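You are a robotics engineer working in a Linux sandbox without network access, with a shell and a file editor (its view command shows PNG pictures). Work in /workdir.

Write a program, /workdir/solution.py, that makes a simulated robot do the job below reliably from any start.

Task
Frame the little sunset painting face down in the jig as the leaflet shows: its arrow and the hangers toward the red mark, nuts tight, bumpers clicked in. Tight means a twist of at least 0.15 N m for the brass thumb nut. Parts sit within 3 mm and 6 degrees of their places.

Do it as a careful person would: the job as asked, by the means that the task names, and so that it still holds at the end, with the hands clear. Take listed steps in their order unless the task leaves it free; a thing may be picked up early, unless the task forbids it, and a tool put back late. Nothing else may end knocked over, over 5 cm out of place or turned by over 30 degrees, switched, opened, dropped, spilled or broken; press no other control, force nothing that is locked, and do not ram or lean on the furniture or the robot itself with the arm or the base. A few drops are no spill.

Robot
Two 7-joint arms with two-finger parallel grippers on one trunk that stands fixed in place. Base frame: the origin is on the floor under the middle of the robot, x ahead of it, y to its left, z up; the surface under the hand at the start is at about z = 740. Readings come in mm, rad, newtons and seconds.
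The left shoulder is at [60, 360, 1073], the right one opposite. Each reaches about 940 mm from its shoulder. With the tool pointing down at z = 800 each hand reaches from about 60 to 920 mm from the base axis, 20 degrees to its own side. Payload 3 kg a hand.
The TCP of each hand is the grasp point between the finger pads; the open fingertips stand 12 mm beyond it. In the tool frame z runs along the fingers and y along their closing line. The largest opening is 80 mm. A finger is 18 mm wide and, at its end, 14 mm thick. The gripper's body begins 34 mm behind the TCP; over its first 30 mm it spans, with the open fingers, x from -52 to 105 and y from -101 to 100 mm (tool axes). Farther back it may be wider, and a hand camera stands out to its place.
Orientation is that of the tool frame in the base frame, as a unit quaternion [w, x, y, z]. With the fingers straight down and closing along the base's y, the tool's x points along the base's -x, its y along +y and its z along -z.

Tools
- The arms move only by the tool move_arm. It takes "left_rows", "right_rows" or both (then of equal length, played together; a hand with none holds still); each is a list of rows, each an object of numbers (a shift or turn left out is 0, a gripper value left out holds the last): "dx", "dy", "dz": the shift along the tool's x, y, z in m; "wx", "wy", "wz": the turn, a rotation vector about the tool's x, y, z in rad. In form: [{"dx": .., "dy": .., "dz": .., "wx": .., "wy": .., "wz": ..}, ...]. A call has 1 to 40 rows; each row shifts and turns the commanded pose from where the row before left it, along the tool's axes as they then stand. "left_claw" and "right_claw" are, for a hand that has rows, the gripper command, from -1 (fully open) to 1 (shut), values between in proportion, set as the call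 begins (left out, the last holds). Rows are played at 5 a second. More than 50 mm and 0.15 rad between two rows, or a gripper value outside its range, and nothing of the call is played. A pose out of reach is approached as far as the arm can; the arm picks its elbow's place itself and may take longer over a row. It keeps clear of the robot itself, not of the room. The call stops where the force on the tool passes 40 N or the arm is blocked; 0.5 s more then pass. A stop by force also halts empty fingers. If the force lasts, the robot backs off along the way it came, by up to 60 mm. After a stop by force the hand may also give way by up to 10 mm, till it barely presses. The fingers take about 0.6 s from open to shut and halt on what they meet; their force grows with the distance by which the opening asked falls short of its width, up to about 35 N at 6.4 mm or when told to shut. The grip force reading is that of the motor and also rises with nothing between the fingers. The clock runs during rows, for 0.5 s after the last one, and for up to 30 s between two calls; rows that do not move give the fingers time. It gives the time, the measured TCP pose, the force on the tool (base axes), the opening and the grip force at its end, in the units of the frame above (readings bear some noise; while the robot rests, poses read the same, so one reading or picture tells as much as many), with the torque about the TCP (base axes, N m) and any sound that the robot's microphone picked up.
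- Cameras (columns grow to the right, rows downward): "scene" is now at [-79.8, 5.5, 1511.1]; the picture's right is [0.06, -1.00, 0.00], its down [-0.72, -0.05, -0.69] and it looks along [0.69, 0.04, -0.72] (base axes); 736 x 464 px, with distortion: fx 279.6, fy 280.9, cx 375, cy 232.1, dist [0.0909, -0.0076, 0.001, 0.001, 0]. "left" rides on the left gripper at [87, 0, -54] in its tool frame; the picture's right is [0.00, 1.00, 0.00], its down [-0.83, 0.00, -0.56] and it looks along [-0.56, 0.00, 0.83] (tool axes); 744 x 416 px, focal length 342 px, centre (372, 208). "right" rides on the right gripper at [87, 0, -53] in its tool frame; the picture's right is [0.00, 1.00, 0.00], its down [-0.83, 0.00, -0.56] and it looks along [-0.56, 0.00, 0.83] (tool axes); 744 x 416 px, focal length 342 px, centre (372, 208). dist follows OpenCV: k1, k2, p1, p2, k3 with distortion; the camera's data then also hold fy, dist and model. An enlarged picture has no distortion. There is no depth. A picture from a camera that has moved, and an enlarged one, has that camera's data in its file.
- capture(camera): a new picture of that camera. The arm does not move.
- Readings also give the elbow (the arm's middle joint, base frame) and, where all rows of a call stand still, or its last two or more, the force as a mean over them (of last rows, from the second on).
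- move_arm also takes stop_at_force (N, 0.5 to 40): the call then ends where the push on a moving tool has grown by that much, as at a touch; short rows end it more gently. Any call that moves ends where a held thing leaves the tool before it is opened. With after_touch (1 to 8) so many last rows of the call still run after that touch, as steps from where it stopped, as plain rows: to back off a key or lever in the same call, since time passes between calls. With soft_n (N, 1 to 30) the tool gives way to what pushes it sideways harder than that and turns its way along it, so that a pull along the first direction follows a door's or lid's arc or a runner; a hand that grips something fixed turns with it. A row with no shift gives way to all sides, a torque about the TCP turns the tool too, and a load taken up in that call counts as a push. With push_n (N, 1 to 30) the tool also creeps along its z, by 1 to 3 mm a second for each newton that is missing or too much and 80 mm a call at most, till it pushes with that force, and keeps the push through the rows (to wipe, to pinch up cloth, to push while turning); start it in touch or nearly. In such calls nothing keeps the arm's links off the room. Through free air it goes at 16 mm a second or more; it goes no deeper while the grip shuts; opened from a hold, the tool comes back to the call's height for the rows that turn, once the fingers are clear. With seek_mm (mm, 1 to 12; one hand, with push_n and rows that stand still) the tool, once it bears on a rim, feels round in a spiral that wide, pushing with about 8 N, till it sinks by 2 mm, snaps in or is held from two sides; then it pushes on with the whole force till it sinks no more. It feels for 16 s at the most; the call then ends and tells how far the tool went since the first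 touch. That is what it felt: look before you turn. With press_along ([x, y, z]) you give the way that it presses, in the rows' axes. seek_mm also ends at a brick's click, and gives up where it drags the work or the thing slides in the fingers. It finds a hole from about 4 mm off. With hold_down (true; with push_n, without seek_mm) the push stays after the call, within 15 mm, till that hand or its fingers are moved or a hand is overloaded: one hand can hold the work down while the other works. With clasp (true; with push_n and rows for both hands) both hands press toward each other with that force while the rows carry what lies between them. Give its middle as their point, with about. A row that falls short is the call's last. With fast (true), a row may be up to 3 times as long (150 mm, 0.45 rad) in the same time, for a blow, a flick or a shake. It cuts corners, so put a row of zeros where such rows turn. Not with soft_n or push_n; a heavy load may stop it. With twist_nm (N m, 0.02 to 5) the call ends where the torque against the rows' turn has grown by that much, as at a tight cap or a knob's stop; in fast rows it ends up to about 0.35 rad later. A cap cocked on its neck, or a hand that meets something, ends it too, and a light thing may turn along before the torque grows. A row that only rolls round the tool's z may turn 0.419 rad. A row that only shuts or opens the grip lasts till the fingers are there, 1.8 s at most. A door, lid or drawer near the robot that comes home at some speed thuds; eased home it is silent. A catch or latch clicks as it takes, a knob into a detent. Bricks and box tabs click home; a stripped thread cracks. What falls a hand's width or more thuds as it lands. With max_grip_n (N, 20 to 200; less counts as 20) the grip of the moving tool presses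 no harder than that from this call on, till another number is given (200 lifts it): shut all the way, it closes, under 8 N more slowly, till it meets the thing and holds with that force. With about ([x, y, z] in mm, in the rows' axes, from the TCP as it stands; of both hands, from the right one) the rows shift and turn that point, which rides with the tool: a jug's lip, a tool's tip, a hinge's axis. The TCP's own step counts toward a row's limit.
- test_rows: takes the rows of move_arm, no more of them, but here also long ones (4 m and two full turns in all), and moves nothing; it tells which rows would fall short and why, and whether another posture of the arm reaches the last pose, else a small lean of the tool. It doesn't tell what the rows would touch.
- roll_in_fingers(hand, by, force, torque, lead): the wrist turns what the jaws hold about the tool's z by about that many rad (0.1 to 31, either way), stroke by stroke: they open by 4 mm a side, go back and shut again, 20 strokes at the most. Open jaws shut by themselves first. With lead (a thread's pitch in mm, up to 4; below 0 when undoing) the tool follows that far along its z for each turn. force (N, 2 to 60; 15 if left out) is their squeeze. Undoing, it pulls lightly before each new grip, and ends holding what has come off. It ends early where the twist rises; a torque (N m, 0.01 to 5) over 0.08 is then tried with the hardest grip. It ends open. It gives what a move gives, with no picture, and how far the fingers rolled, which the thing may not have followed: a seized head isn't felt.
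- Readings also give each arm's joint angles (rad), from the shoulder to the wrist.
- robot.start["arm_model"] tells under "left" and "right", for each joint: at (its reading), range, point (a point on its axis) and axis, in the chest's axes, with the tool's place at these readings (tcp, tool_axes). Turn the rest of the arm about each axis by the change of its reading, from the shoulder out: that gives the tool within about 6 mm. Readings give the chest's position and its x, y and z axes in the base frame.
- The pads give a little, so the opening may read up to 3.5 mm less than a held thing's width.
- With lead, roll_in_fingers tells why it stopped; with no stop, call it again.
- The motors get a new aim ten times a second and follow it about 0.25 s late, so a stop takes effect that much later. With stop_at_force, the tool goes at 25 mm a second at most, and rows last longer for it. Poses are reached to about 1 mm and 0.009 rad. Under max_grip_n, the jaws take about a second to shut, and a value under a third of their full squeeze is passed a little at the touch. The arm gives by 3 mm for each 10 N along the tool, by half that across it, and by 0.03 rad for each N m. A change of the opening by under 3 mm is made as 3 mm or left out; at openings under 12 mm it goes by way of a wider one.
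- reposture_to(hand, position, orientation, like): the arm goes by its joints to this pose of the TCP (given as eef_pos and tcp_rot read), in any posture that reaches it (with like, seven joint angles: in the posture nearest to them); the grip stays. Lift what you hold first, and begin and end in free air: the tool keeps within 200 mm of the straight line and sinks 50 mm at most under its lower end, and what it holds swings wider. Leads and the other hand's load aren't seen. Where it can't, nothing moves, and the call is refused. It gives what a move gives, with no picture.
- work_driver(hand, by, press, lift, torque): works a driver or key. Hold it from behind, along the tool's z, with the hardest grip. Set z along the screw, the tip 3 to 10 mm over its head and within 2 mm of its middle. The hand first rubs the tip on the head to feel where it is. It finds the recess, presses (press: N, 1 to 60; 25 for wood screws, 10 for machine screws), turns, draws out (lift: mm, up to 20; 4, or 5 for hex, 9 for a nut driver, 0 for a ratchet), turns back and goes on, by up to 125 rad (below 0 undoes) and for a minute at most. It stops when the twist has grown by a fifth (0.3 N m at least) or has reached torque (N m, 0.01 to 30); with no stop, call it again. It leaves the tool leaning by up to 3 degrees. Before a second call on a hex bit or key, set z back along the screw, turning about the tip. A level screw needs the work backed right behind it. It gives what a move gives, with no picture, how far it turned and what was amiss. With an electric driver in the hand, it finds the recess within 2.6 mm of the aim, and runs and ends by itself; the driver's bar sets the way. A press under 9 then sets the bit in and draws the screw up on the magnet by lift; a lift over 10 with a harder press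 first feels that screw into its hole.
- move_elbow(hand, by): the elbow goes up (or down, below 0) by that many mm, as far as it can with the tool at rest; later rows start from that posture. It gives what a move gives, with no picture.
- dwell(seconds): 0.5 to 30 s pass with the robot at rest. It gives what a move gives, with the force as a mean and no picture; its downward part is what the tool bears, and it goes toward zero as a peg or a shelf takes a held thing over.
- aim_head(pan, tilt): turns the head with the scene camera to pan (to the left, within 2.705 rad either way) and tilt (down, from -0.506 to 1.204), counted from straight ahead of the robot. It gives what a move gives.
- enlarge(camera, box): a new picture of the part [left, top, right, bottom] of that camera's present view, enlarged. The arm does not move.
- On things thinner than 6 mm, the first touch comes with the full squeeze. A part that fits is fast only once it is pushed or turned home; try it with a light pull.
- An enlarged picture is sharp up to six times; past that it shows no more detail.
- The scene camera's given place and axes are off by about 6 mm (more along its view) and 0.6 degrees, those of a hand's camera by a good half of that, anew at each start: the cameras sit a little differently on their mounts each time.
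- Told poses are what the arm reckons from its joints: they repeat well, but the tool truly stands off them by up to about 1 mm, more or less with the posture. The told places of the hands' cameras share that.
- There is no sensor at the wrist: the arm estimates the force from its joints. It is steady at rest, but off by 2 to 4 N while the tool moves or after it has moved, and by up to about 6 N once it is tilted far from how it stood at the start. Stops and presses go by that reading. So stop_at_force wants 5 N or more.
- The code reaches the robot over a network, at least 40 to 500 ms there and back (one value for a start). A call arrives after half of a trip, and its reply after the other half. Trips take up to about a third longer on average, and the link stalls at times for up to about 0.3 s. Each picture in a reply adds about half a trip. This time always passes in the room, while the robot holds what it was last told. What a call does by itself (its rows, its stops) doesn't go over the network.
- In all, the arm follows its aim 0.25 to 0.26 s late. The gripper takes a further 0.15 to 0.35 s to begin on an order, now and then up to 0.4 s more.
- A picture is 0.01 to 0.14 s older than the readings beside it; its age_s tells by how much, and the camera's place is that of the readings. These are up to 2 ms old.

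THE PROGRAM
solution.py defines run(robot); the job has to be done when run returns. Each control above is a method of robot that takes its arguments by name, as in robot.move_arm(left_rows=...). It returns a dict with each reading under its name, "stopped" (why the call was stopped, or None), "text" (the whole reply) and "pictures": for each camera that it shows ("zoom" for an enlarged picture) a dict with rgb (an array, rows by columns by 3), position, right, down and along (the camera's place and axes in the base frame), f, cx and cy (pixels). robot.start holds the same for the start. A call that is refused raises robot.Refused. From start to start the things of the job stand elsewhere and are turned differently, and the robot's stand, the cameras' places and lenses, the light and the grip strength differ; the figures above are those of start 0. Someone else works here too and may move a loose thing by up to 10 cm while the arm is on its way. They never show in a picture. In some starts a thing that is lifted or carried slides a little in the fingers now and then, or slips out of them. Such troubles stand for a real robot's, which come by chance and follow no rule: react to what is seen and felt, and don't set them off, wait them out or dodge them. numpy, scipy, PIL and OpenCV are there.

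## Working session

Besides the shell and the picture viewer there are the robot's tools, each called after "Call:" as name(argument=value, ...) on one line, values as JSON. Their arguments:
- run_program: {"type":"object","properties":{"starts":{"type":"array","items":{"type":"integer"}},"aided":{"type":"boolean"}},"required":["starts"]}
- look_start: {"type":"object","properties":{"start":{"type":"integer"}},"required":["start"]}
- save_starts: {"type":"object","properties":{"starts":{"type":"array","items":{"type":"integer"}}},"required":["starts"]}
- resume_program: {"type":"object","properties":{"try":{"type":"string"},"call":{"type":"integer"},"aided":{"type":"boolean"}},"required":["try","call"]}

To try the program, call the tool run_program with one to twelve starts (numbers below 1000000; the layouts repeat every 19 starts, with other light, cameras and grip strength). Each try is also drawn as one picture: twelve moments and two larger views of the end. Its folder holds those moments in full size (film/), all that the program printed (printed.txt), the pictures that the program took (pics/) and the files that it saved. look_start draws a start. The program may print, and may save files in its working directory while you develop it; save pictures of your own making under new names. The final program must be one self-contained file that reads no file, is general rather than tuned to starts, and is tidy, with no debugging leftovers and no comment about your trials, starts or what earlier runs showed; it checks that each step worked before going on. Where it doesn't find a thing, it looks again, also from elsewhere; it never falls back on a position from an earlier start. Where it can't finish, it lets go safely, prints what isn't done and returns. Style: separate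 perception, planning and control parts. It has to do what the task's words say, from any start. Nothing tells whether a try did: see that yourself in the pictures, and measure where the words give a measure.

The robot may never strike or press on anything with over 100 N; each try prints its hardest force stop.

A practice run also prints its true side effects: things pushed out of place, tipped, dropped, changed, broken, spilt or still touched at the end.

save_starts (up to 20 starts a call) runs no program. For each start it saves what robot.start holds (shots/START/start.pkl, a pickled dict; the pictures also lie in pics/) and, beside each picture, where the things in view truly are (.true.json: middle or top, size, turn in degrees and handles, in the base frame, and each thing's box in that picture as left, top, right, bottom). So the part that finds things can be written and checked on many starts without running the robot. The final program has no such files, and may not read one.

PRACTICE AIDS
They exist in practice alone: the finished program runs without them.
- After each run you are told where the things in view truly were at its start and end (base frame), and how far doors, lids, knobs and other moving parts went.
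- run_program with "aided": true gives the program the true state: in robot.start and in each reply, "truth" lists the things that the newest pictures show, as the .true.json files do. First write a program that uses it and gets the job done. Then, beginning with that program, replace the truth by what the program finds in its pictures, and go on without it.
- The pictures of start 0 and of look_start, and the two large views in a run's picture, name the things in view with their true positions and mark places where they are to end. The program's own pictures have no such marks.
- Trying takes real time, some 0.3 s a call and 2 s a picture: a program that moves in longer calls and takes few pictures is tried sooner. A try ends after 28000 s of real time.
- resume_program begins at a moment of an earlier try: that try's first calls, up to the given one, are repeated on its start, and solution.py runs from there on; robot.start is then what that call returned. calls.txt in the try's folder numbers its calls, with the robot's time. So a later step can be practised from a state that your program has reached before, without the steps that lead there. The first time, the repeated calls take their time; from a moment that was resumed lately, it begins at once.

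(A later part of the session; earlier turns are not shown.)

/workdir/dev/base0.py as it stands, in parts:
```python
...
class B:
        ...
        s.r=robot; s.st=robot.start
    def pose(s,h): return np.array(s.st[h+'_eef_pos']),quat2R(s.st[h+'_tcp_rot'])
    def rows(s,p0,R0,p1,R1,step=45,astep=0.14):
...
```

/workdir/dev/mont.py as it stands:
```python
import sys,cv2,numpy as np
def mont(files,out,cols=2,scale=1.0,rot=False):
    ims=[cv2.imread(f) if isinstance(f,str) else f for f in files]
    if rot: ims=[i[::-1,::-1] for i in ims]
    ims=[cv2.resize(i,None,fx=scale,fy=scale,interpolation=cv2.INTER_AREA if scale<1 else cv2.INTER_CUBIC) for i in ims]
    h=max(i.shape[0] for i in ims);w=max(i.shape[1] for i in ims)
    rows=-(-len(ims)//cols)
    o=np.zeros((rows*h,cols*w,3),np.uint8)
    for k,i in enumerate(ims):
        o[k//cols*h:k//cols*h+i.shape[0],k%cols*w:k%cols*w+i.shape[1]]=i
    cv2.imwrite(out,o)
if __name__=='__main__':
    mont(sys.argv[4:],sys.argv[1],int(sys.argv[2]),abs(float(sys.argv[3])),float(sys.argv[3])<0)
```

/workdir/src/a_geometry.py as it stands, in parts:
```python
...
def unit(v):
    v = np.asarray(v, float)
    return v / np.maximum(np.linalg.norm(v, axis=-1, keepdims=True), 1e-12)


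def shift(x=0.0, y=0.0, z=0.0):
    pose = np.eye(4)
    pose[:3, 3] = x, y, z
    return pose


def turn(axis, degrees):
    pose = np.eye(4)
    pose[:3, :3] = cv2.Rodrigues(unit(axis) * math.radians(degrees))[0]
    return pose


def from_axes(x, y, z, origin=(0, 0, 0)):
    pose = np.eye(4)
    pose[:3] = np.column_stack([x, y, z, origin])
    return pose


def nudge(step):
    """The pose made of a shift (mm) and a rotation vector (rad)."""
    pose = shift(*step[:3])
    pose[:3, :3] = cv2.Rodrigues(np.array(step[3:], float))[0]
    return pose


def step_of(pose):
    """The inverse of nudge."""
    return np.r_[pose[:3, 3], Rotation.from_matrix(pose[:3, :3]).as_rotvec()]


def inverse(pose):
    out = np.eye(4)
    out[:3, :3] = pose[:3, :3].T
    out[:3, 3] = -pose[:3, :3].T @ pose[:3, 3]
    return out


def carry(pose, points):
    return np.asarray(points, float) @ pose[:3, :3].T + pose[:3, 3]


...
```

```bash
cd /workdir; cat > dev/ba.py <<'E'
import sys,glob,pickle,cv2,numpy as np
sys.path.insert(0,'src')
from a_geometry import *
from scipy.optimize import least_squares
from scipy.sparse import lil_matrix
def camT(z):
    M=np.column_stack([z['right'],z['down'],z['along']]); u,s,vt=np.linalg.svd(M)
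    T=np.eye(4);T[:3,:3]=u@vt;T[:3,3]=z['position'];return T
if __name__=='__main__':
    fs=sorted(glob.glob(sys.argv[1]+'/jig_*.pkl'))
    zs=[pickle.load(open(f,'rb')) for f in fs]
    sift=cv2.SIFT_create(1500,contrastThreshold=0.01)
    for z in zs:
        z['T']=camT(z)
    # orthorectified mosaics for a first look
    outs=[]
    for z in zs[1:48:6]:
        g=np.mgrid[0:360,0:400].astype(float)
        P=np.stack([740-g[0],335-g[1],752+0*g[0]],-1)
        c=carry(inverse(z['T']),P)
        u=(z['f']*c[...,0]/c[...,2]+z['cx']-.5).astype(np.float32);v=(z['f']*c[...,1]/c[...,2]+z['cy']-.5).astype(np.float32)
        outs.append(cv2.remap(z['rgb'][:,:,::-1],u,v,cv2.INTER_LINEAR))
    sys.path.insert(0,'dev');from mont import mont
    mont(outs,'pics/m.png',4,1)
E
python3 dev/ba.py runs/008_start17; cd runs/008_start17; ls *.png | tr '\n' ' '; python3 ../../dev/mont.py ../../pics/m2.png 2 1 jig_002.png jig_009.png jig_016.png jig_039.png
```

```text
clipU_113.png clipU_114.png clipU_115.png clipU_116.png clipU_117.png clip_108.png clip_109.png clip_110.png clip_111.png clip_112.png drill_048.png drill_049.png drill_050.png drill_051.png drill_052.png drill_053.png drill_054.png drill_055.png drill_056.png drill_057.png drill_058.png drill_059.png drill_060.png drill_061.png drill_062.png drill_063.png drill_064.png drill_065.png drill_066.png drill_067.png film.png fing_123.png fing_124.png fing_125.png fing_126.png fing_127.png fing_128.png fing_129.png fing_130.png fing_131.png fing_132.png fing_133.png fing_134.png fing_135.png fing_136.png fing_137.png hang_068.png hang_069.png hang_070.png hang_071.png hang_072.png hang_073.png hang_074.png hang_075.png hang_076.png hang_077.png hang_078.png hang_079.png hang_080.png hang_081.png hang_082.png hang_083.png hang_084.png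 hang_085.png hang_086.png hang_087.png jig_000.png jig_001.png jig_002.png jig_003.png jig_004.png jig_005.png jig_006.png jig_007.png jig_008.png jig_009.png jig_010.png jig_011.png jig_012.png jig_013.png jig_014.png jig_015.png jig_016.png jig_017.png jig_018.png jig_019.png jig_020.png jig_021.png jig_022.png jig_023.png jig_024.png jig_025.png jig_026.png jig_027.png jig_028.png jig_029.png jig_030.png jig_031.png jig_032.png jig_033.png jig_034.png jig_035.png jig_036.png jig_037.png jig_038.png jig_039.png jig_040.png jig_041.png jig_042.png jig_043.png jig_044.png jig_045.png jig_046.png jig_047.png peg_118.png peg_119.png peg_120.png peg_121.png peg_122.png short_088.png short_089.png short_090.png short_091.png short_092.png short_093.png short_094.png short_095.png short_096.png short_097.png short_098.png short_099.png short_100.png short_101.png short_102.png short_103.png short_104.png short_105.png short_106.png short_107.png 
```

View /workdir/pics/m.png

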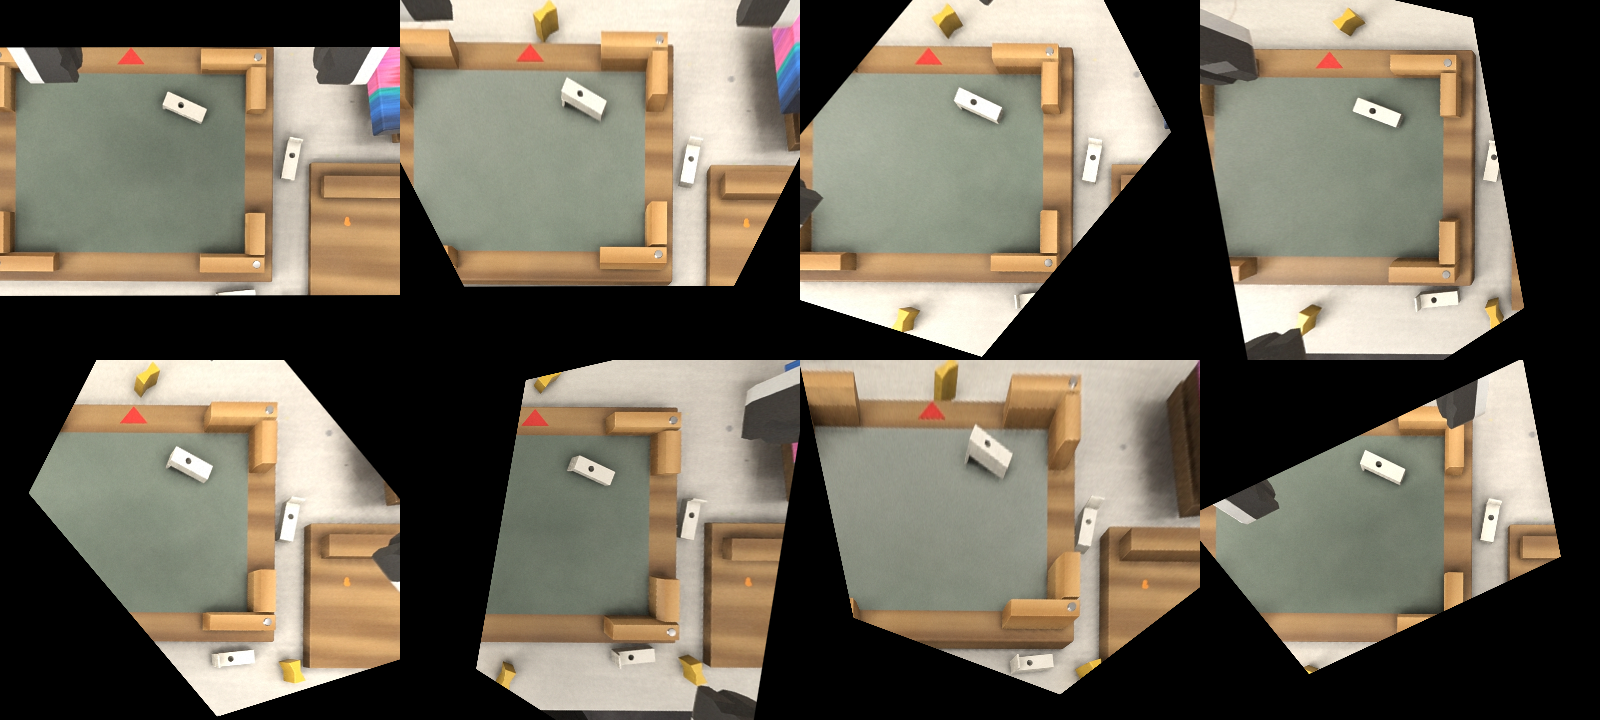

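View /workdir/pics/m2.png

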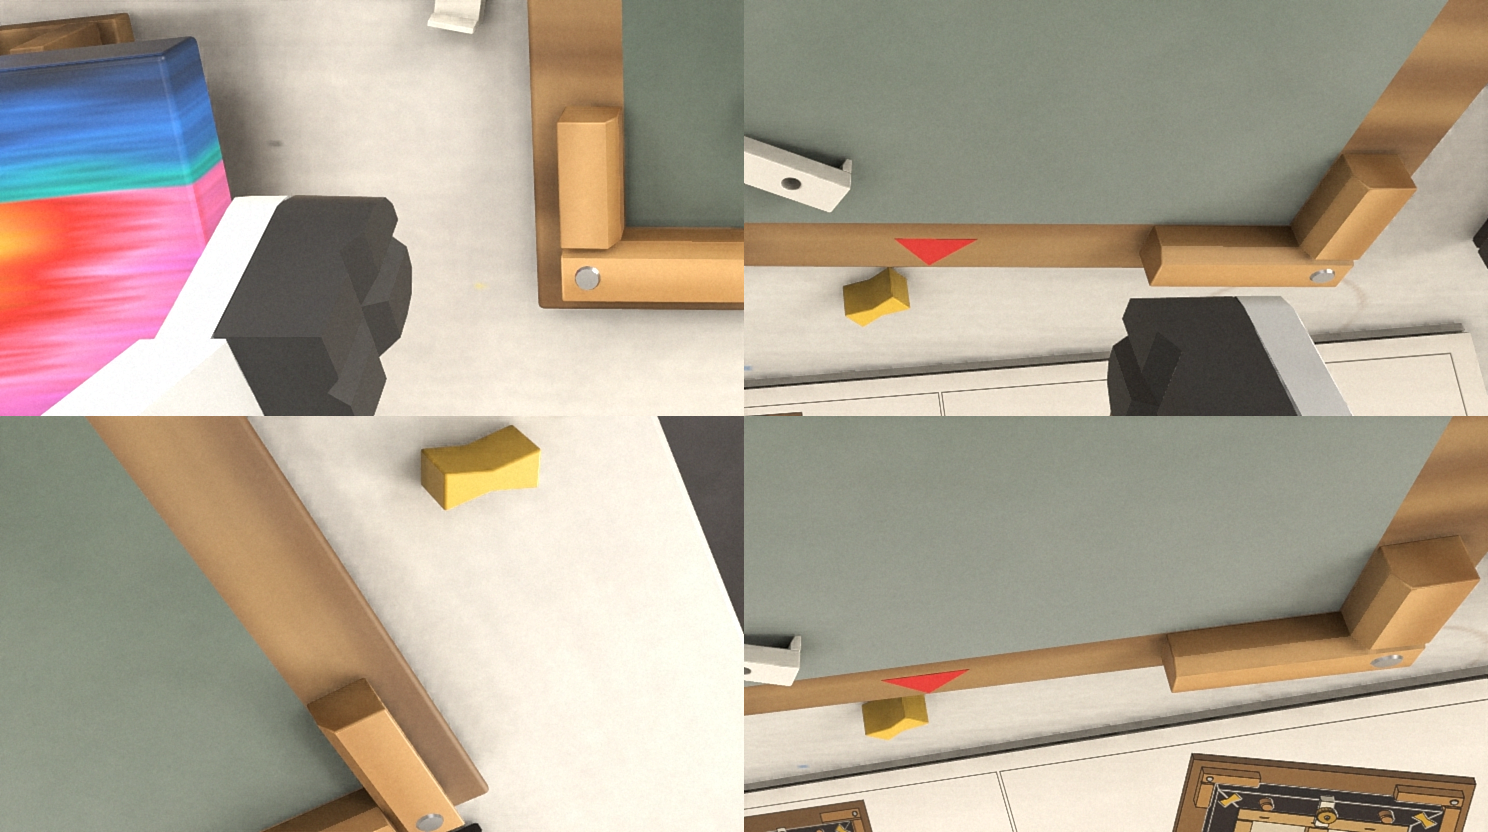

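```bash
cd /workdir; cat > src/b_shapes.py <<'E'


# =============================================================================
# Shapes: convex solids for hiding and touching, and edges for matching pictures.
# =============================================================================

class Solid:
    """A convex solid, held as the planes that bound it."""

    def __init__(self, corners):
        self.corners = np.asarray(corners, float)
        planes = ConvexHull(self.corners).equations
        self.planes = planes[np.unique(np.round(planes, 4), axis=0, return_index=True)[1]]
        self.middle = (self.corners.min(0) + self.corners.max(0)) / 2
        self.radius = np.linalg.norm(self.corners - self.middle, axis=1).max()

    def gap(self, points):
        """How far each point is outside at least; below zero it is inside."""
        return (points @ self.planes[:, :3].T + self.planes[:, 3]).max(-1)

    def hides(self, points, eye):
        """Which points lie behind the solid as seen from eye."""
        rays = eye - points
        length2 = np.sum(rays * rays, axis=1)
        along = np.clip(np.sum((self.middle - points) * rays, axis=1) / length2, 0, 1)
        near = np.linalg.norm(points + along[:, None] * rays - self.middle, axis=1) < self.radius
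        hidden = np.zeros(len(points), bool)
        if near.any():
            start = points[near] @ self.planes[:, :3].T + self.planes[:, 3] + 0.03
            rate = rays[near] @ self.planes[:, :3].T
            rate = np.where(np.abs(rate) < 1e-9, 1e-9, rate)
            cross = -start / rate
            enter = np.where(rate < 0, cross, 0).max(1)
            leave = np.where(rate > 0, cross, 1).min(1)
            hidden[near] = np.minimum(leave, 1) > np.maximum(enter, 0)
        return hidden


def box_corners(x, y, z):
    return np.array(list(itertools.product(x, y, z)), float)


def rectangle(x, y):
    return np.array([(x[0], y[0]), (x[1], y[0]), (x[1], y[1]), (x[0], y[1])], float)


def circle(radius, x=0.0, y=0.0, sides=32):
    angles = np.arange(sides) * 2 * np.pi / sides
    fair = radius * (1 + (np.pi / sides) ** 2 / 3)
    return np.c_[x + fair * np.cos(angles), y + fair * np.sin(angles)]


def ring(outline, z):
    """An outline as points in space, counter-clockwise from above."""
    outline = np.asarray(outline, float)
    ahead = np.roll(outline, -1, axis=0)
    if np.sum(outline[:, 0] * ahead[:, 1] - outline[:, 1] * ahead[:, 0]) < 0:
        outline = outline[::-1]
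    return np.c_[outline, np.full(len(outline), z)]


class Shape:
    """A rigid thing. Each edge knows its two faces, how round it is, and
    whether it shows only as an outline (on a curved wall)."""

    def __init__(self, spacing):
        self.spacing = spacing
        self.solids = []
        self.edges = []

    def edge(self, a, b, face1, face2, rounding=0.0, smooth=False, weight=1.0):
        self.edges.append(np.r_[a, b, face1, face2, rounding, smooth, weight])

    def solid(self, corners, pose=np.eye(4)):
        self.solids.append(Solid(carry(pose, corners)))

    def loft(self, rings, pose=np.eye(4), rounding=0.0, smooth=False, pieces=None, rims=None):
        """A body through rings that lie above one another. rims weighs each ring's edges."""
        rings = [carry(pose, r) for r in rings]
        count, up = len(rings[0]), pose[:3, 2]
        walls = [unit(np.cross(np.roll(low, -1, axis=0) - low, high - low))
                 for low, high in zip(rings, rings[1:])]
        faces = [np.tile(-up, (count, 1))] + walls + [np.tile(up, (count, 1))]
        for k, points in enumerate(rings):
            weight = 1.0 if rims is None else rims[k]
            for i in range(count):
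                if weight:
                    self.edge(points[i], points[(i + 1) % count], faces[k][i], faces[k + 1][i],
                              rounding, weight=weight)
                if k + 1 < len(rings):
                    self.edge(points[i], rings[k + 1][i], walls[k][i - 1], walls[k][i],
                              0.0 if smooth else rounding, smooth)
        for piece in pieces or [range(count)]:
            self.solid(np.vstack([points[list(piece)] for points in rings]))

    def prism(self, outline, z, **options):
        self.loft([ring(outline, z[0]), ring(outline, z[1])], **options)

    def lathe(self, profile, x=0.0, y=0.0, sides=32, **options):
        self.loft([ring(circle(r, x, y, sides), z) for r, z in profile], smooth=True, **options)

    def mark(self, outline, z, face=Z, weight=1.0):
        """An outline that lies flat in a face: a print, or the rim of a hole."""
        points = ring(outline, z)
        for a, b in zip(points, np.roll(points, -1, axis=0)):
            self.edge(a, b, face, face, weight=weight)

    def finish(self):
        """Spreads sample points along the edges."""
        self.edges = edges = np.array(self.edges).reshape(-1, 15)
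        lengths = np.linalg.norm(edges[:, 3:6] - edges[:, :3], axis=1)
        counts = np.maximum(1, np.round(lengths / self.spacing)).astype(int)
        self.owner = np.repeat(np.arange(len(edges)), counts)
        self.share = np.concatenate([(np.arange(n) + 0.5) / n for n in counts] or [[]])
        self.lay_samples(edges)
        self.corners = np.vstack([s.corners for s in self.solids])
        self.middle = (self.corners.min(0) + self.corners.max(0)) / 2
        self.radius = np.linalg.norm(self.corners - self.middle, axis=1).max()
        return self

    def lay_samples(self, edges):
        rows = edges[self.owner]
        span = rows[:, 3:6] - rows[:, :3]
        self.tangents = unit(span)
        self.face1, self.face2 = rows[:, 6:9], rows[:, 9:12]
        self.bisectors = unit(self.face1 + self.face2)
        self.rounding, self.smooth = rows[:, 12], rows[:, 13] > 0
        self.sharp_points = rows[:, :3] + self.share[:, None] * span
        inset = self.rounding / np.sum(self.bisectors * self.face1, axis=1)
        convex = np.sum(np.cross(self.face1, self.face2) * self.tangents, axis=1)
        self.cores = self.sharp_points - inset[:, None] * self.bisectors
        pitch = np.linalg.norm(span, axis=1) / np.bincount(self.owner)[self.owner]
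        self.weights = rows[:, 14] * np.minimum(1.0, pitch / self.spacing)

    def hides(self, points, eye):
        hidden = np.zeros(len(points), bool)
        for solid in self.solids:
            hidden |= solid.hides(points, eye)
        return hidden

    def edge_points(self, eye):
        """Where the samples seem to lie from eye, which of them face it, and which are outline."""
        sight = unit(eye - self.cores)
        front1 = np.sum(sight * self.face1, axis=1) > 0
        front2 = np.sum(sight * self.face2, axis=1) > 0
        outline = front1 != front2
        grazing = unit(np.cross(sight, self.tangents))
        grazing *= np.sign(np.sum(grazing * self.bisectors, axis=1))[:, None]
        points = self.cores + self.rounding[:, None] * np.where(outline[:, None], grazing, self.bisectors)
        return points, outline | (front1 & ~self.smooth), outline

    def visible(self, eye):
        """The samples that show from eye: their numbers, places and whether they are outline."""
        points, facing, outline = self.edge_points(eye)
        chosen = np.flatnonzero(facing)
        chosen = chosen[~self.hides(self.sharp_points[chosen], eye)]
        return chosen, points[chosen], outline[chosen]


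@dataclass(eq=False)
class Body:
    """A shape at a pose."""
    shape: Shape
    pose: np.ndarray

    @property
    def middle(self):
        return carry(self.pose, self.shape.middle)

    def hides(self, points, eye):
        local = inverse(self.pose)
        return self.shape.hides(carry(local, points), carry(local, eye))

    def gap(self, points):
        local = carry(inverse(self.pose), points)
        return np.min([solid.gap(local) for solid in self.shape.solids], axis=0)
E
sed -i '/convex = np.sum(np.cross(self.face1/d' src/b_shapes.py
cat > src/d_fit.py <<'E'


# =============================================================================
# Perception: pictures, and fitting shapes to the edges in them.
# =============================================================================

class View:
    """One picture without distortion, with the pose of its camera."""

    def __init__(self, picture, mount, screens=()):
        self.rgb = picture["rgb"].astype(np.float32)
        self.image = cv2.GaussianBlur(self.rgb, (0, 0), 0.7)
        self.size = np.array(self.rgb.shape[1::-1])
        self.focal = picture["f"]
        self.centre = np.array([picture["cx"], picture["cy"]]) - 0.5
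        left, _, right = np.linalg.svd(np.column_stack([picture["right"], picture["down"], picture["along"]]))
        self.told = from_axes(*(left @ right).T, picture["position"])
        self.mount = mount            # holds the correction of the told pose
        self.screens = list(screens)  # bodies that stand in the way, such as the fingers

    @property
    def pose(self):
        return self.told @ self.mount.correction

    @property
    def eye(self):
        return self.pose[:3, 3]

    def project(self, points):
        local = carry(inverse(self.pose), points)
        return self.focal * local[..., :2] / np.maximum(local[..., 2:], 1.0) + self.centre

    def rays(self, pixels):
        flat = (np.asarray(pixels, float) - self.centre) / self.focal
        return np.concatenate([flat, np.ones_like(flat[..., :1])], axis=-1) @ self.pose[:3, :3].T

    def onto(self, pixels, height):
        """Where pixels meet a level plane."""
        rays = self.rays(pixels)
        return self.eye + rays * ((height - self.eye[2]) / np.minimum(rays[..., 2:], -1e-3))

    def scale(self, points):
        """Pixels per mm at points."""
        return self.focal / np.maximum((points - self.eye) @ self.pose[:3, 2], 1.0)

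    def shows(self, points, margin=3, screens=()):
        """Which points are in the picture and not behind something."""
        pixels = self.project(points)
        shown = np.all((pixels > margin) & (pixels < self.size - 1 - margin), axis=1)
        shown &= (points - self.eye) @ self.pose[:3, 2] > 20
        for body in (*self.screens, *screens):
            if shown.any():
                shown[shown] = ~body.hides(points[shown], self.eye)
        return shown

    def colours(self, pixels):
        pixels = np.asarray(pixels, np.float32)
        if pixels.size == 0:
            return np.zeros(pixels.shape[:-1] + (3,), np.float32)
        grid = pixels.reshape(len(pixels), -1, 2)
        found = cv2.remap(self.image, grid, None, cv2.INTER_LINEAR, borderMode=cv2.BORDER_REPLICATE)
        return found.reshape(pixels.shape[:-1] + (3,))


class Mount:
    """How a camera truly sits, compared with what it tells."""

    def __init__(self):
        self.correction = np.eye(4)


class Trace:
    """The edges of a body as one view should show them."""

    def __init__(self, view, body, screens=()):
        self.view, self.body = view, body
        chosen, local, outline = body.shape.visible(carry(inverse(body.pose), view.eye))
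        shown = view.shows(carry(body.pose, local), screens=screens)
        self.chosen, self.local, self.outline = chosen[shown], local[shown], outline[shown]
        self.points = carry(body.pose, self.local)
        self.pixels = view.project(self.points)
        ahead = view.project(self.points + 0.1 * body.shape.tangents[self.chosen] @ body.pose[:3, :3].T)
        self.scale = view.scale(self.points)
        seen_length = np.linalg.norm(ahead - self.pixels, axis=1) / (0.1 * self.scale)
        self.along = unit(ahead - self.pixels)
        self.across = self.along[:, ::-1] * (-1, 1)
        self.weights = body.shape.weights[self.chosen] * np.minimum(1.0, seen_length)

    def search(self, reach_mm):
        """For each sample, the offset in pixels of the likeliest edge, and its contrast."""
        if not len(self.pixels):
            return np.zeros(0), np.zeros(0)
        reach = np.clip(reach_mm * self.scale, 1.5, 45)
        steps = np.arange(-math.ceil(reach.max()) - 2, math.ceil(reach.max()) + 3)
        lines = self.pixels[:, None] + steps[None, :, None] * self.across[:, None]
        width = np.clip(0.4 * self.body.shape.spacing * self.scale, 1.0, 5.0)[:, None] * self.along
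        profile = sum(self.view.colours(lines + k * width[:, None]) for k in (-1, -0.5, 0, 0.5, 1)) / 5
        slope = np.linalg.norm(profile[:, 2:] - profile[:, :-2], axis=2)
        contrast = slope / (profile[:, 1:-1].mean(2) + 25)
        before, here, after = slope[:, :-2], slope[:, 1:-1], slope[:, 2:]
        offsets = steps[2:-2] + 0.5 * (before - after) / np.minimum(before - 2 * here + after, -1e-6)
        peaks = (here >= before) & (here > after) & (np.abs(offsets) <= reach[:, None])
        merit = np.where(peaks, np.sqrt(contrast[:, 1:-1]), 0)
        merit *= np.exp(-0.5 * np.minimum((offsets / reach[:, None]) ** 2, 4) * 1.5)
        best = (np.arange(len(merit)), merit.argmax(1))
        found = merit[best] > 0
        return np.where(found, offsets[best], 0), np.where(found, contrast[:, 1:-1][best], 0)

    def pull(self):
        """How each sample's pixel moves across its edge when its point moves in the base frame."""
        pose = self.view.pose
        flat = (self.pixels - self.view.centre) / self.view.focal
        local = np.c_[self.across, -np.sum(self.across * flat, axis=1)] * self.scale[:, None]
        return local @ pose[:3, :3].T

    def body_slopes(self):
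        pull = self.pull() @ self.body.pose[:3, :3]
        return np.c_[pull, np.cross(self.local, pull)]

    def camera_slopes(self):
        pose = self.view.pose
        pull = self.pull() @ pose[:3, :3]
        return -np.c_[pull, np.cross(carry(inverse(pose), self.points), pull)]

    def trust(self, offsets, contrast, reach_mm):
        """The weight of each found edge in a fit, in 1 / pixels squared."""
        spread = np.maximum(0.45 * reach_mm * self.scale, 0.6)
        firm = np.clip((contrast - 0.02) / 0.12, 0, 1)
        return self.weights * firm / (1 + (offsets / spread) ** 2) / (0.5 + (0.15 * self.scale) ** 2)
E
cat > dev/measure.py <<'E'
import sys,glob,pickle
sys.path.insert(0,'/workdir/dev')
from mont import mont
for f in ('a_geometry','b_shapes','d_fit'): exec(open(f'/workdir/src/{f}.py').read())
def finger_screen(w):
    s=Shape(2)
    for k in (-1,1):
        s.solid(box_corners((-10,10),(k*(w/2-2.5),k*(w/2+15)),(-8,13)))
        s.solid(np.vstack([box_corners((-10,10),(k*(w/2+5),k*(w/2+16)),(-7,)),box_corners((-12,12),(k*(w/2+8),k*(w/2+28)),(-36,))]))
    return s.finish()
def load(pattern,mount,hand='left'):
    out=[]
    for f in sorted(glob.glob(pattern)):
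        z=pickle.load(open(f,'rb')); v=View(z,mount); v.name=f; v.st=z['pose']
        q=z['pose'][hand+'_tcp_rot']; T=shift(*z['pose'][hand+'_eef_pos']); T[:3,:3]=Rotation.from_quat(q[1:]+q[:1]).as_matrix()
        v.tool=T; v.width=z['pose'][hand+'_grip_width']
        v.screens=[Body(finger_screen(v.width),T)]
        out.append(v)
    return out
def joint(items,params,free,mount=None,reaches=(6,4,3,2,1.5,1,0.7,0.5,0.4,0.4,0.4),level=(),verbose=True,screens=(),psig=3.0):
    """items: list of (builder, Body, views); builder(params)->Shape"""
    p0=dict(params)
    for reach in reaches:
        n=6*len(items)+len(free)+6; H=np.zeros((n,n)); g=np.zeros(n); res=[]
        for k,(build,body,views) in enumerate(items):
            body.shape=build(params); alt=[]
            for name in free:
                s=build(dict(params,**{name:params[name]+0.01})); s.owner,s.share=body.shape.owner,body.shape.share; s.lay_samples(s.edges); alt.append(s)
            for v in views:
                t=Trace(v,body,[b for b in screens if b is not body])
                if len(t.chosen)<3: continue
                off,con=t.search(reach); w=t.trust(off,con,reach)
                J=np.zeros((len(off),n)); J[:,6*k:6*k+6]=t.body_slopes()
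                if mount is not None: J[:,-6:]=t.camera_slopes()
                pull=t.pull()@body.pose[:3,:3]; eye=carry(inverse(body.pose),v.eye)
                for i,s in enumerate(alt):
                    d=(s.edge_points(eye)[0][t.chosen]-t.local)/0.01; d[np.abs(d).max(1)>20]=0
                    J[:,6*len(items)+i]=np.sum(d*pull,1)
                H+=J.T@(J*w[:,None]); g+=J.T@(w*off); res.append(np.c_[off/t.scale,w,con])
            if k in level:
                up=body.pose[2,:3]; e=np.cross(Z,up)
                for a in (0,1): H[6*k+3+a,6*k+3+a]+=1e12; g[6*k+3+a]+=1e12*e[a]
        H+=np.eye(n)*1e-2
        for i,name in enumerate(free):
            j=6*len(items)+i; H[j,j]+=1/psig**2; g[j]+=(p0[name]-params[name])/psig**2
        d=np.linalg.solve(H,g)
        for k,(_,body,_) in enumerate(items): body.pose=body.pose@nudge(d[6*k:6*k+6])
        for i,name in enumerate(free): params[name]+=d[6*len(items)+i]
        if mount is not None: mount.correction=mount.correction@nudge(d[-6:])
    res=np.vstack(res); C=np.sqrt(np.diag(np.linalg.inv(H)))
    if verbose:
        print('rms mm',np.sqrt(np.average(res[:,0]**2,weights=res[:,1])).round(3),'found',(res[:,2]>0.05).mean().round(2),len(res))
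        print({name:(round(float(params[name]),2),round(float(C[6*len(items)+i]),2)) for i,name in enumerate(free)})
        for _,body,_ in items: print('pose',body.pose[:3,3].round(2),Rotation.from_matrix(body.pose[:3,:3]).as_euler('ZYX',degrees=True).round(2))
        if mount is not None: s=step_of(mount.correction); print('mount',s[:3].round(2),np.degrees(s[3:]).round(3))
    for build,body,_ in items: body.shape=build(params)
def draw(v,bodies,crop=None,k=1,gain=1.0):
    im=np.clip(255*(v.rgb[:,:,::-1]/255)**(1/gain),0,255).astype(np.uint8)
    im=cv2.resize(im,None,fx=k,fy=k,interpolation=cv2.INTER_CUBIC)
    for b in bodies:
        for p in Trace(v,b,[o for o in bodies if o is not b]).pixels:
            x,y=np.round((p+0.5)*k-0.5).astype(int); im[y:y+1,x:x+1]=(0,0,255) if False else (255,0,0); cv2.circle(im,(x,y),1,(255,60,0),-1) if k>1 else None
    if crop is not None:
        c=np.round(v.project(np.array(crop[0]))*k).astype(int); w,h=crop[1:]
        c=np.clip(c,(w,h),np.array(im.shape[1::-1])-(w,h)); im=im[c[1]-h:c[1]+h,c[0]-w:c[0]+w]
    return im
E
cat > dev/m_jig.py <<'E'
exec(open('/workdir/dev/measure.py').read())
def jig(p):
    s=Shape(4)
    s.prism(rectangle((-p['bx'],p['bx']),(-p['by'],p['by'])),(-p['bh'],0),rounding=p['br'],rims=(0,1))
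    s.mark(rectangle((-p['fx'],p['fx']),(-p['fy'],p['fy'])),p['fz'])
    s.mark([(p['t0'],-p['tw']),(p['t1'],0),(p['t0'],p['tw'])],p['tz'],weight=3)
    if p['blocks']:
      for sx in (-1,1):
        for sy in (-1,1):
            prof=lambda a,b:[(a,0),(b,0),(b,p['h']),(a+p['cw'],p['h']),(a,p['h']-p['ch'])]
            s.prism([(sx*u,v) for u,v in prof(p['ax0'],p['ax1'])],sorted((-sy*p['ay0'],-sy*p['ay1'])),pose=from_axes(X,Z,-Y))
            s.prism([(sy*u,v) for u,v in prof(p['cy0'],p['cy1'])],sorted((sx*p['cx0'],sx*p['cx1'])),pose=from_axes(Y,Z,X))
            s.mark(circle(p['sr'],sx*p['sx'],sy*p['sy'],16),p['h']+p['sz'])
    return s.finish()
P=dict(bx=117,by=142,bh=12,br=1,fx=90,fy=115,fz=0.,t0=96,t1=112,tw=13,tz=0.,blocks=0,h=14,cw=3,ch=3,ax0=91,ax1=107,ay0=70,ay1=132,cy0=116,cy1=132,cx0=50,cx1=91,sr=4,sx=99,sy=124,sz=0.5)
if __name__=='__main__':
    m=Mount(); vs=load('runs/008_start17/jig*.pkl',m)
    J=Body(jig(P),shift(579,205,752))
    joint([(jig,J,vs[0::6]+vs[1::6])],P,['fx','fy'],m,reaches=(10,8,6,5,4,3,2,1.5),level=(0,))
    joint([(jig,J,vs)],P,['fx','fy','bx','by','t0','t1','tw'],m,reaches=(3,3,2,1.5,1,.7,.5),level=(0,))
    P['blocks']=1
    joint([(jig,J,vs)],P,'h cw ch ax0 ax1 ay0 ay1 cy0 cy1 cx0 cx1 sx sy'.split(),m,reaches=(3,3,2,2,1.5,1,.7,.5),level=(0,))
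    joint([(jig,J,vs)],P,[k for k in P if k not in('blocks','bh','fz')],m,reaches=(1,.7,.5,.4,.4),level=())
    pickle.dump((m.correction,J.pose,P),open('dev/cal17.pkl','wb'))
    mont([draw(vs[i],[J]) for i in (2,9,16,39)],'pics/m.png',2,1)
E
time python3 dev/m_jig.py
```

```text
rms mm 0.407 found 0.89 5837
{'fx': (88.45, 0.02), 'fy': (113.75, 0.02)}
pose [574.67 203.85 752.85] [-0.05 -0.   -0.  ]
mount [-1.34 -0.73  0.72] [ 0.222  0.081 -0.332]
rms mm 0.262 found 0.84 8414
{'fx': (90.83, 0.06), 'fy': (116.46, 0.08), 'bx': (120.11, 0.08), 'by': (145.05, 0.1), 't0': (100.34, 0.07), 't1': (117.53, 0.11), 'tw': (14.22, 0.06)}
pose [575.05 205.02 752.97] [-0.05  0.    0.  ]
mount [-0.98 -0.8  -6.22] [ 0.177 -0.027 -0.33 ]
rms mm 0.254 found 0.93 16758
{'h': (13.13, 0.02), 'cw': (2.99, 0.02), 'ch': (4.93, 0.03), 'ax0': (91.08, 0.02), 'ax1': (108.5, 0.02), 'ay0': (71.27, 0.02), 'ay1': (133.95, 0.03), 'cy0': (116.65, 0.02), 'cy1': (134.0, 0.02), 'cx0': (50.72, 0.03), 'cx1': (91.0, 0.03), 'sx': (100.46, 0.04), 'sy': (126.04, 0.04)}
pose [575.09 205.13 753.02] [-0.11  0.    0.  ]
mount [-0.79 -1.03 -6.21] [ 0.141 -0.051 -0.288]
rms mm 0.238 found 0.92 16763
{'bx': (120.31, 0.07), 'by': (145.28, 0.08), 'br': (2.32, 0.06), 'fx': (90.74, 0.05), 'fy': (116.2, 0.07), 't0': (100.0, 0.06), 't1': (117.22, 0.09), 'tw': (14.19, 0.05), 'tz': (0.25, 0.04), 'h': (12.99, 0.02), 'cw': (3.02, 0.02), 'ch': (4.93, 0.03), 'ax0': (91.02, 0.05), 'ax1': (108.39, 0.06), 'ay0': (71.15, 0.05), 'ay1': (133.82, 0.08), 'cy0': (116.52, 0.06), 'cy1': (133.86, 0.07), 'cx0': (50.67, 0.04), 'cx1': (90.93, 0.06), 'sr': (3.78, 0.03), 'sx': (100.45, 0.07), 'sy': (125.97, 0.08), 'sz': (0.34, 0.05)}
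pose [575.15 205.01 752.97] [-0.17  0.03  0.03]
mount [-0.79 -1.18 -5.75] [ 0.136 -0.063 -0.223]
real	0m6.374s
user	0m8.048s
sys	0m0.359s
```

View /workdir/pics/m.png

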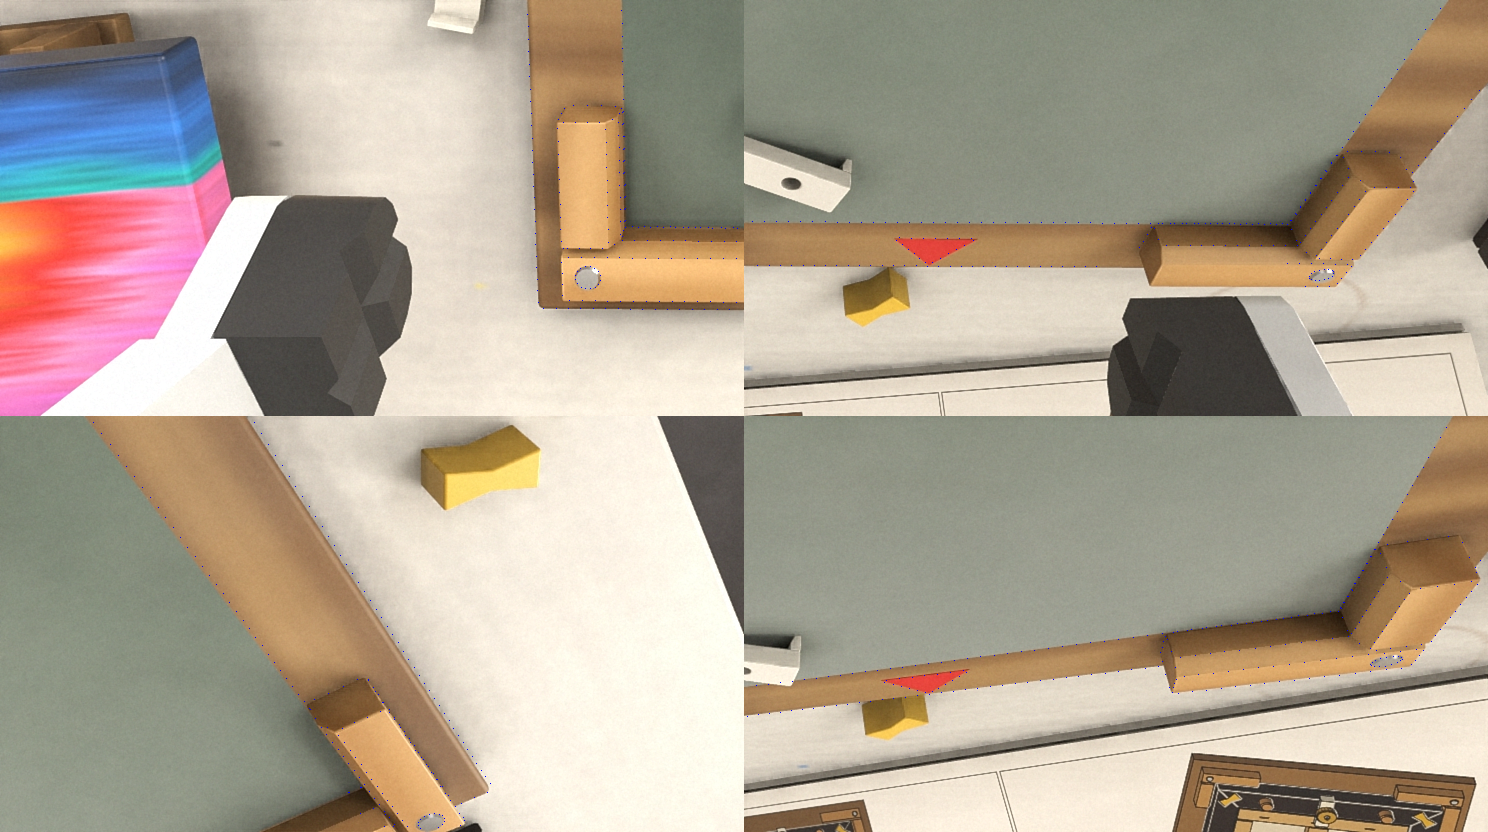

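```bash
cd /workdir; cat > dev/m_jig2.py <<'E'
exec(open('/workdir/dev/m_jig.py').read().split("if __name__")[0])
m=Mount(); m.correction,JP,P=pickle.load(open('dev/cal17.pkl','rb'))
P['br']=1
for dc,kf in ((0,1),(0.5,1),(0,1.003),(0,0.997)):
    vs=load('runs/008_start17/jig*.pkl',m)
    for v in vs: v.centre=v.centre+dc; v.focal*=kf
    Q=dict(P); items=[(jig,Body(jig(Q),JP.copy()),vs[i:i+6]) for i in range(0,48,6)]
    import io,contextlib
    b=io.StringIO()
    with contextlib.redirect_stdout(b): joint(items,Q,[k for k in P if k not in('blocks','bh','fz','fy')],None,reaches=(1,.7,.5,.4,.4))
    L=b.getvalue().split('\n'); print(dc,kf,L[0])
    if (dc,kf)==(0,1): print('\n'.join(L[1:]))
E
python3 dev/m_jig2.py; cd runs/008_start17; python3 - <<'E'
import sys;sys.path.insert(0,'/workdir/dev')
from mont import *
g=lambda f:np.clip(255*(cv2.imread(f+'.png')/255)**0.6,0,255).astype(np.uint8)
mont([g(f) for f in ('drill_049','drill_053','drill_057','drill_058','hang_071','short_093')],'/workdir/pics/m.png',2,1,True)
E
```

```text
0 1 rms mm 0.167 found 0.96 16677
{'bx': (120.23, 0.03), 'by': (145.29, 0.03), 'br': (2.41, 0.05), 'fx': (90.64, 0.02), 't0': (99.93, 0.04), 't1': (117.16, 0.06), 'tw': (14.23, 0.05), 'tz': (0.18, 0.03), 'h': (12.8, 0.02), 'cw': (3.08, 0.02), 'ch': (4.81, 0.02), 'ax0': (90.94, 0.02), 'ax1': (108.53, 0.02), 'ay0': (71.18, 0.02), 'ay1': (133.89, 0.03), 'cy0': (116.55, 0.02), 'cy1': (133.96, 0.03), 'cx0': (50.6, 0.02), 'cx1': (91.0, 0.03), 'sr': (3.84, 0.03), 'sx': (100.55, 0.04), 'sy': (126.09, 0.04), 'sz': (0.23, 0.05)}
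pose [575.16 205.   753.11] [-0.16  0.01 -0.01]
pose [575.33 205.16 753.35] [-0.17  0.06  0.06]
pose [575.73 204.99 753.23] [-0.17  0.02 -0.05]
pose [575.01 205.02 753.02] [-0.17  0.01 -0.13]
pose [575.17 204.86 753.  ] [-0.17  0.02  0.09]
pose [575.07 205.21 753.28] [-0.19 -0.09  0.11]
pose [574.95 204.92 752.98] [-0.12  0.07  0.09]
pose [574.88 204.96 752.53] [-0.15  0.11 -0.09]

0.5 1 rms mm 0.209 found 0.96 16819
0 1.003 rms mm 0.171 found 0.96 16774
0 0.997 rms mm 0.167 found 0.96 16680
```

View /workdir/pics/m.png

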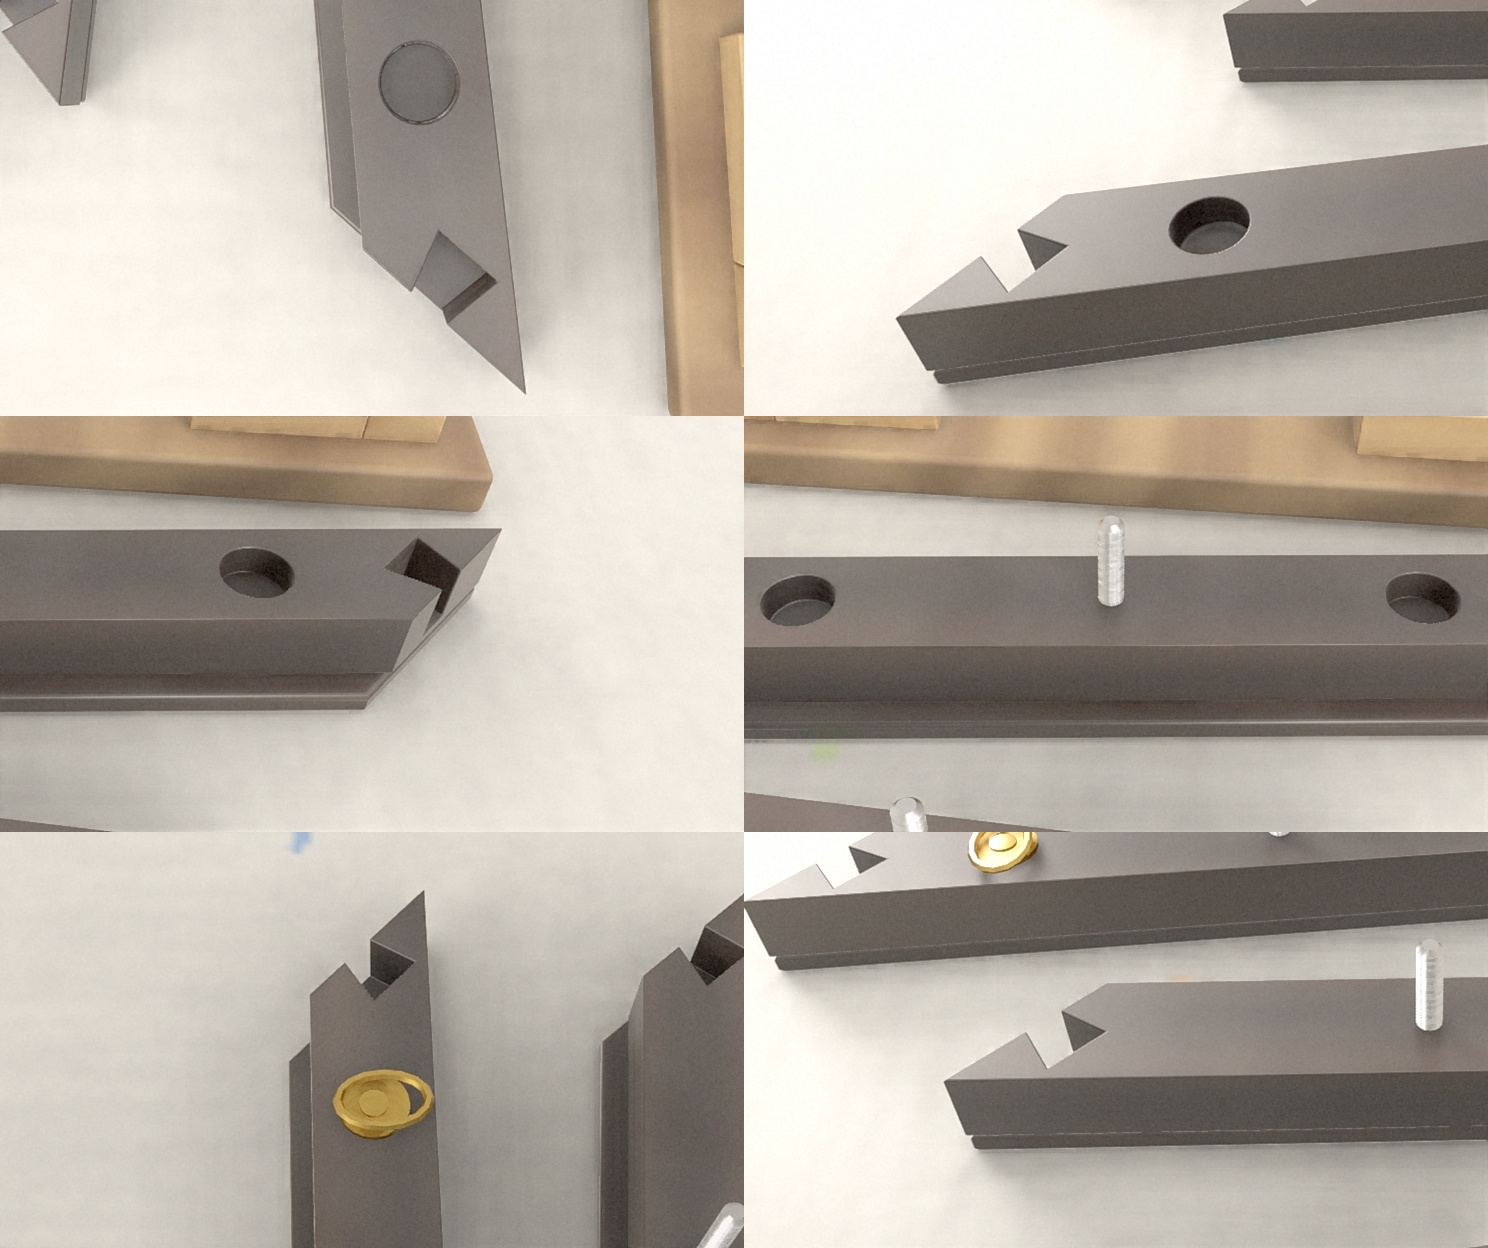

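```bash
cd /workdir; cat > dev/m_bar.py <<'E'
exec(open('/workdir/dev/measure.py').read())
def mk(kind):
  def bar(p):
    s=Shape(2.5); L=p['LL'] if kind!='short' else p['LS']; W=p['W']; r=math.sqrt(.5)
    def end(sx):
        c=np.array([L,0]); a=np.array([-r,r]); n=np.array([-r,-r]); m=c+a*p['pc']
        pts=[c,m-a*p['pw'],m-a*p['pe']+n*p['pd'],m+a*p['pe']+n*p['pd'],m+a*p['pw'],c+(-W,W)]
        return [(sx*x,y) for x,y in pts]
    s.prism(end(1)+end(-1)[::-1],(p['lz'],p['H']),rims=(0.3,1))
    l=p['WL']; o=p['lo']
    s.prism([(L-o*2,o),(L-l,l),(l-L,l),(2*o-L,o)],(0,p['lz']),rounding=p['lr'],rims=(1,0.3))
    s.lathe([(p['sr'],p['H']),(p['sr'],p['sh']-2),(1.2,p['sh'])],0,p['sy'],12,rims=(1,0,0.5))
    if kind=='drill':
        for k in (-1,1): s.mark(circle(p['hr'],k*p['hx'],p['hy']),p['H'])
    return s.finish()
  return bar
P=dict(LL=115.5,LS=90,W=26,WL=32,H=22,lz=5,lo=0.5,lr=1,pc=18.4,pw=4.5,pe=7,pd=12,sr=2.5,sh=41,sy=13,hr=7.5,hx=63,hy=13)
m=Mount(); m.correction,JP,_=pickle.load(open('dev/cal17.pkl','rb'))
items=[]
for k,c,yaw in (('drill',(577,406),6),('hang',(571,539),2),('short',(601,474),-3)):
    vs=load(f'runs/008_start17/{k}*.pkl',m)
    items.append((mk(k),Body(mk(k)(P),shift(*c,741)@turn(Z,yaw)@shift(0,-16,0)),vs))
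B=[i[1] for i in items]
joint(items,P,['H','W'],None,reaches=(4,3,3,2,2),level=(0,1,2),screens=B)
joint(items,P,[k for k in P if k!='lr'],None,reaches=(2,2,1.5,1,1,.7,.5),screens=B)
it2=[(b,Body(o.shape,o.pose.copy()),vs[i:i+4]) for b,o,vs in items for i in range(0,20,4)]
import io,contextlib
b=io.StringIO()
with contextlib.redirect_stdout(b): joint(it2,P,[k for k in P if k!='LL'],None,reaches=(.7,.5,.4,.3,.3))
print('\n'.join(b.getvalue().split('\n')[:7]))
mont([draw(it2[i][2][j],[it2[i][1]],gain=1.6) for i,j in ((1,1),(2,2))],'pics/m.png',2,1)
ims=[cv2.imread(f'runs/008_start17/{f}.png')[:,150:594] for f in ('clip_108','clip_109','clip_110','clip_111','clipU_116','peg_121')]
mont(ims,'pics/m2.png',3,1,True)
E
python3 dev/m_bar.py
```

```text
rms mm 0.31 found 0.97 16073
{'H': (20.89, 0.01), 'W': (25.91, 0.01)}
pose [578.13 389.96 740.54] [ 5.56  0.   -0.  ]
pose [572.15 523.08 740.31] [ 2.13  0.   -0.  ]
pose [600.29 457.89 740.33] [-3.09 -0.   -0.  ]
rms mm 0.142 found 0.94 17561
{'LL': (115.5, 0.02), 'LS': (90.04, 0.02), 'W': (25.76, 0.01), 'WL': (31.98, 0.02), 'H': (20.43, 0.02), 'lz': (4.47, 0.02), 'lo': (-0.14, 0.02), 'pc': (19.02, 0.04), 'pw': (6.38, 0.05), 'pe': (8.15, 0.05), 'pd': (11.23, 0.02), 'sr': (2.48, 0.01), 'sh': (40.94, 0.07), 'sy': (12.85, 0.02), 'hr': (7.29, 0.02), 'hx': (62.01, 0.02), 'hy': (12.89, 0.02)}
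pose [578.01 390.   741.11] [ 5.58  0.04 -0.31]
pose [572.14 523.11 740.85] [ 2.15  0.02 -0.38]
pose [600.32 457.97 740.82] [-3.07  0.   -0.14]
rms mm 0.099 found 0.92 16270
{'LS': (90.04, 0.04), 'W': (25.8, 0.01), 'WL': (31.9, 0.03), 'H': (20.17, 0.03), 'lz': (4.34, 0.03), 'lo': (-0.05, 0.03), 'lr': (0.44, 0.06), 'pc': (19.16, 0.03), 'pw': (6.22, 0.05), 'pe': (8.83, 0.04), 'pd': (11.17, 0.02), 'sr': (2.51, 0.01), 'sh': (40.68, 0.08), 'sy': (12.77, 0.03), 'hr': (7.27, 0.02), 'hx': (62.03, 0.02), 'hy': (12.89, 0.02)}
pose [578.04 389.79 742.22] [ 5.63  0.7  -0.96]
pose [577.77 390.11 741.16] [ 5.65  0.15 -0.28]
pose [578.41 390.19 741.45] [ 5.63 -0.11 -0.06]
pose [578.11 390.24 740.94] [ 5.64  0.16 -0.57]
pose [578.02 389.96 741.26] [ 5.6   0.06 -0.28]
```

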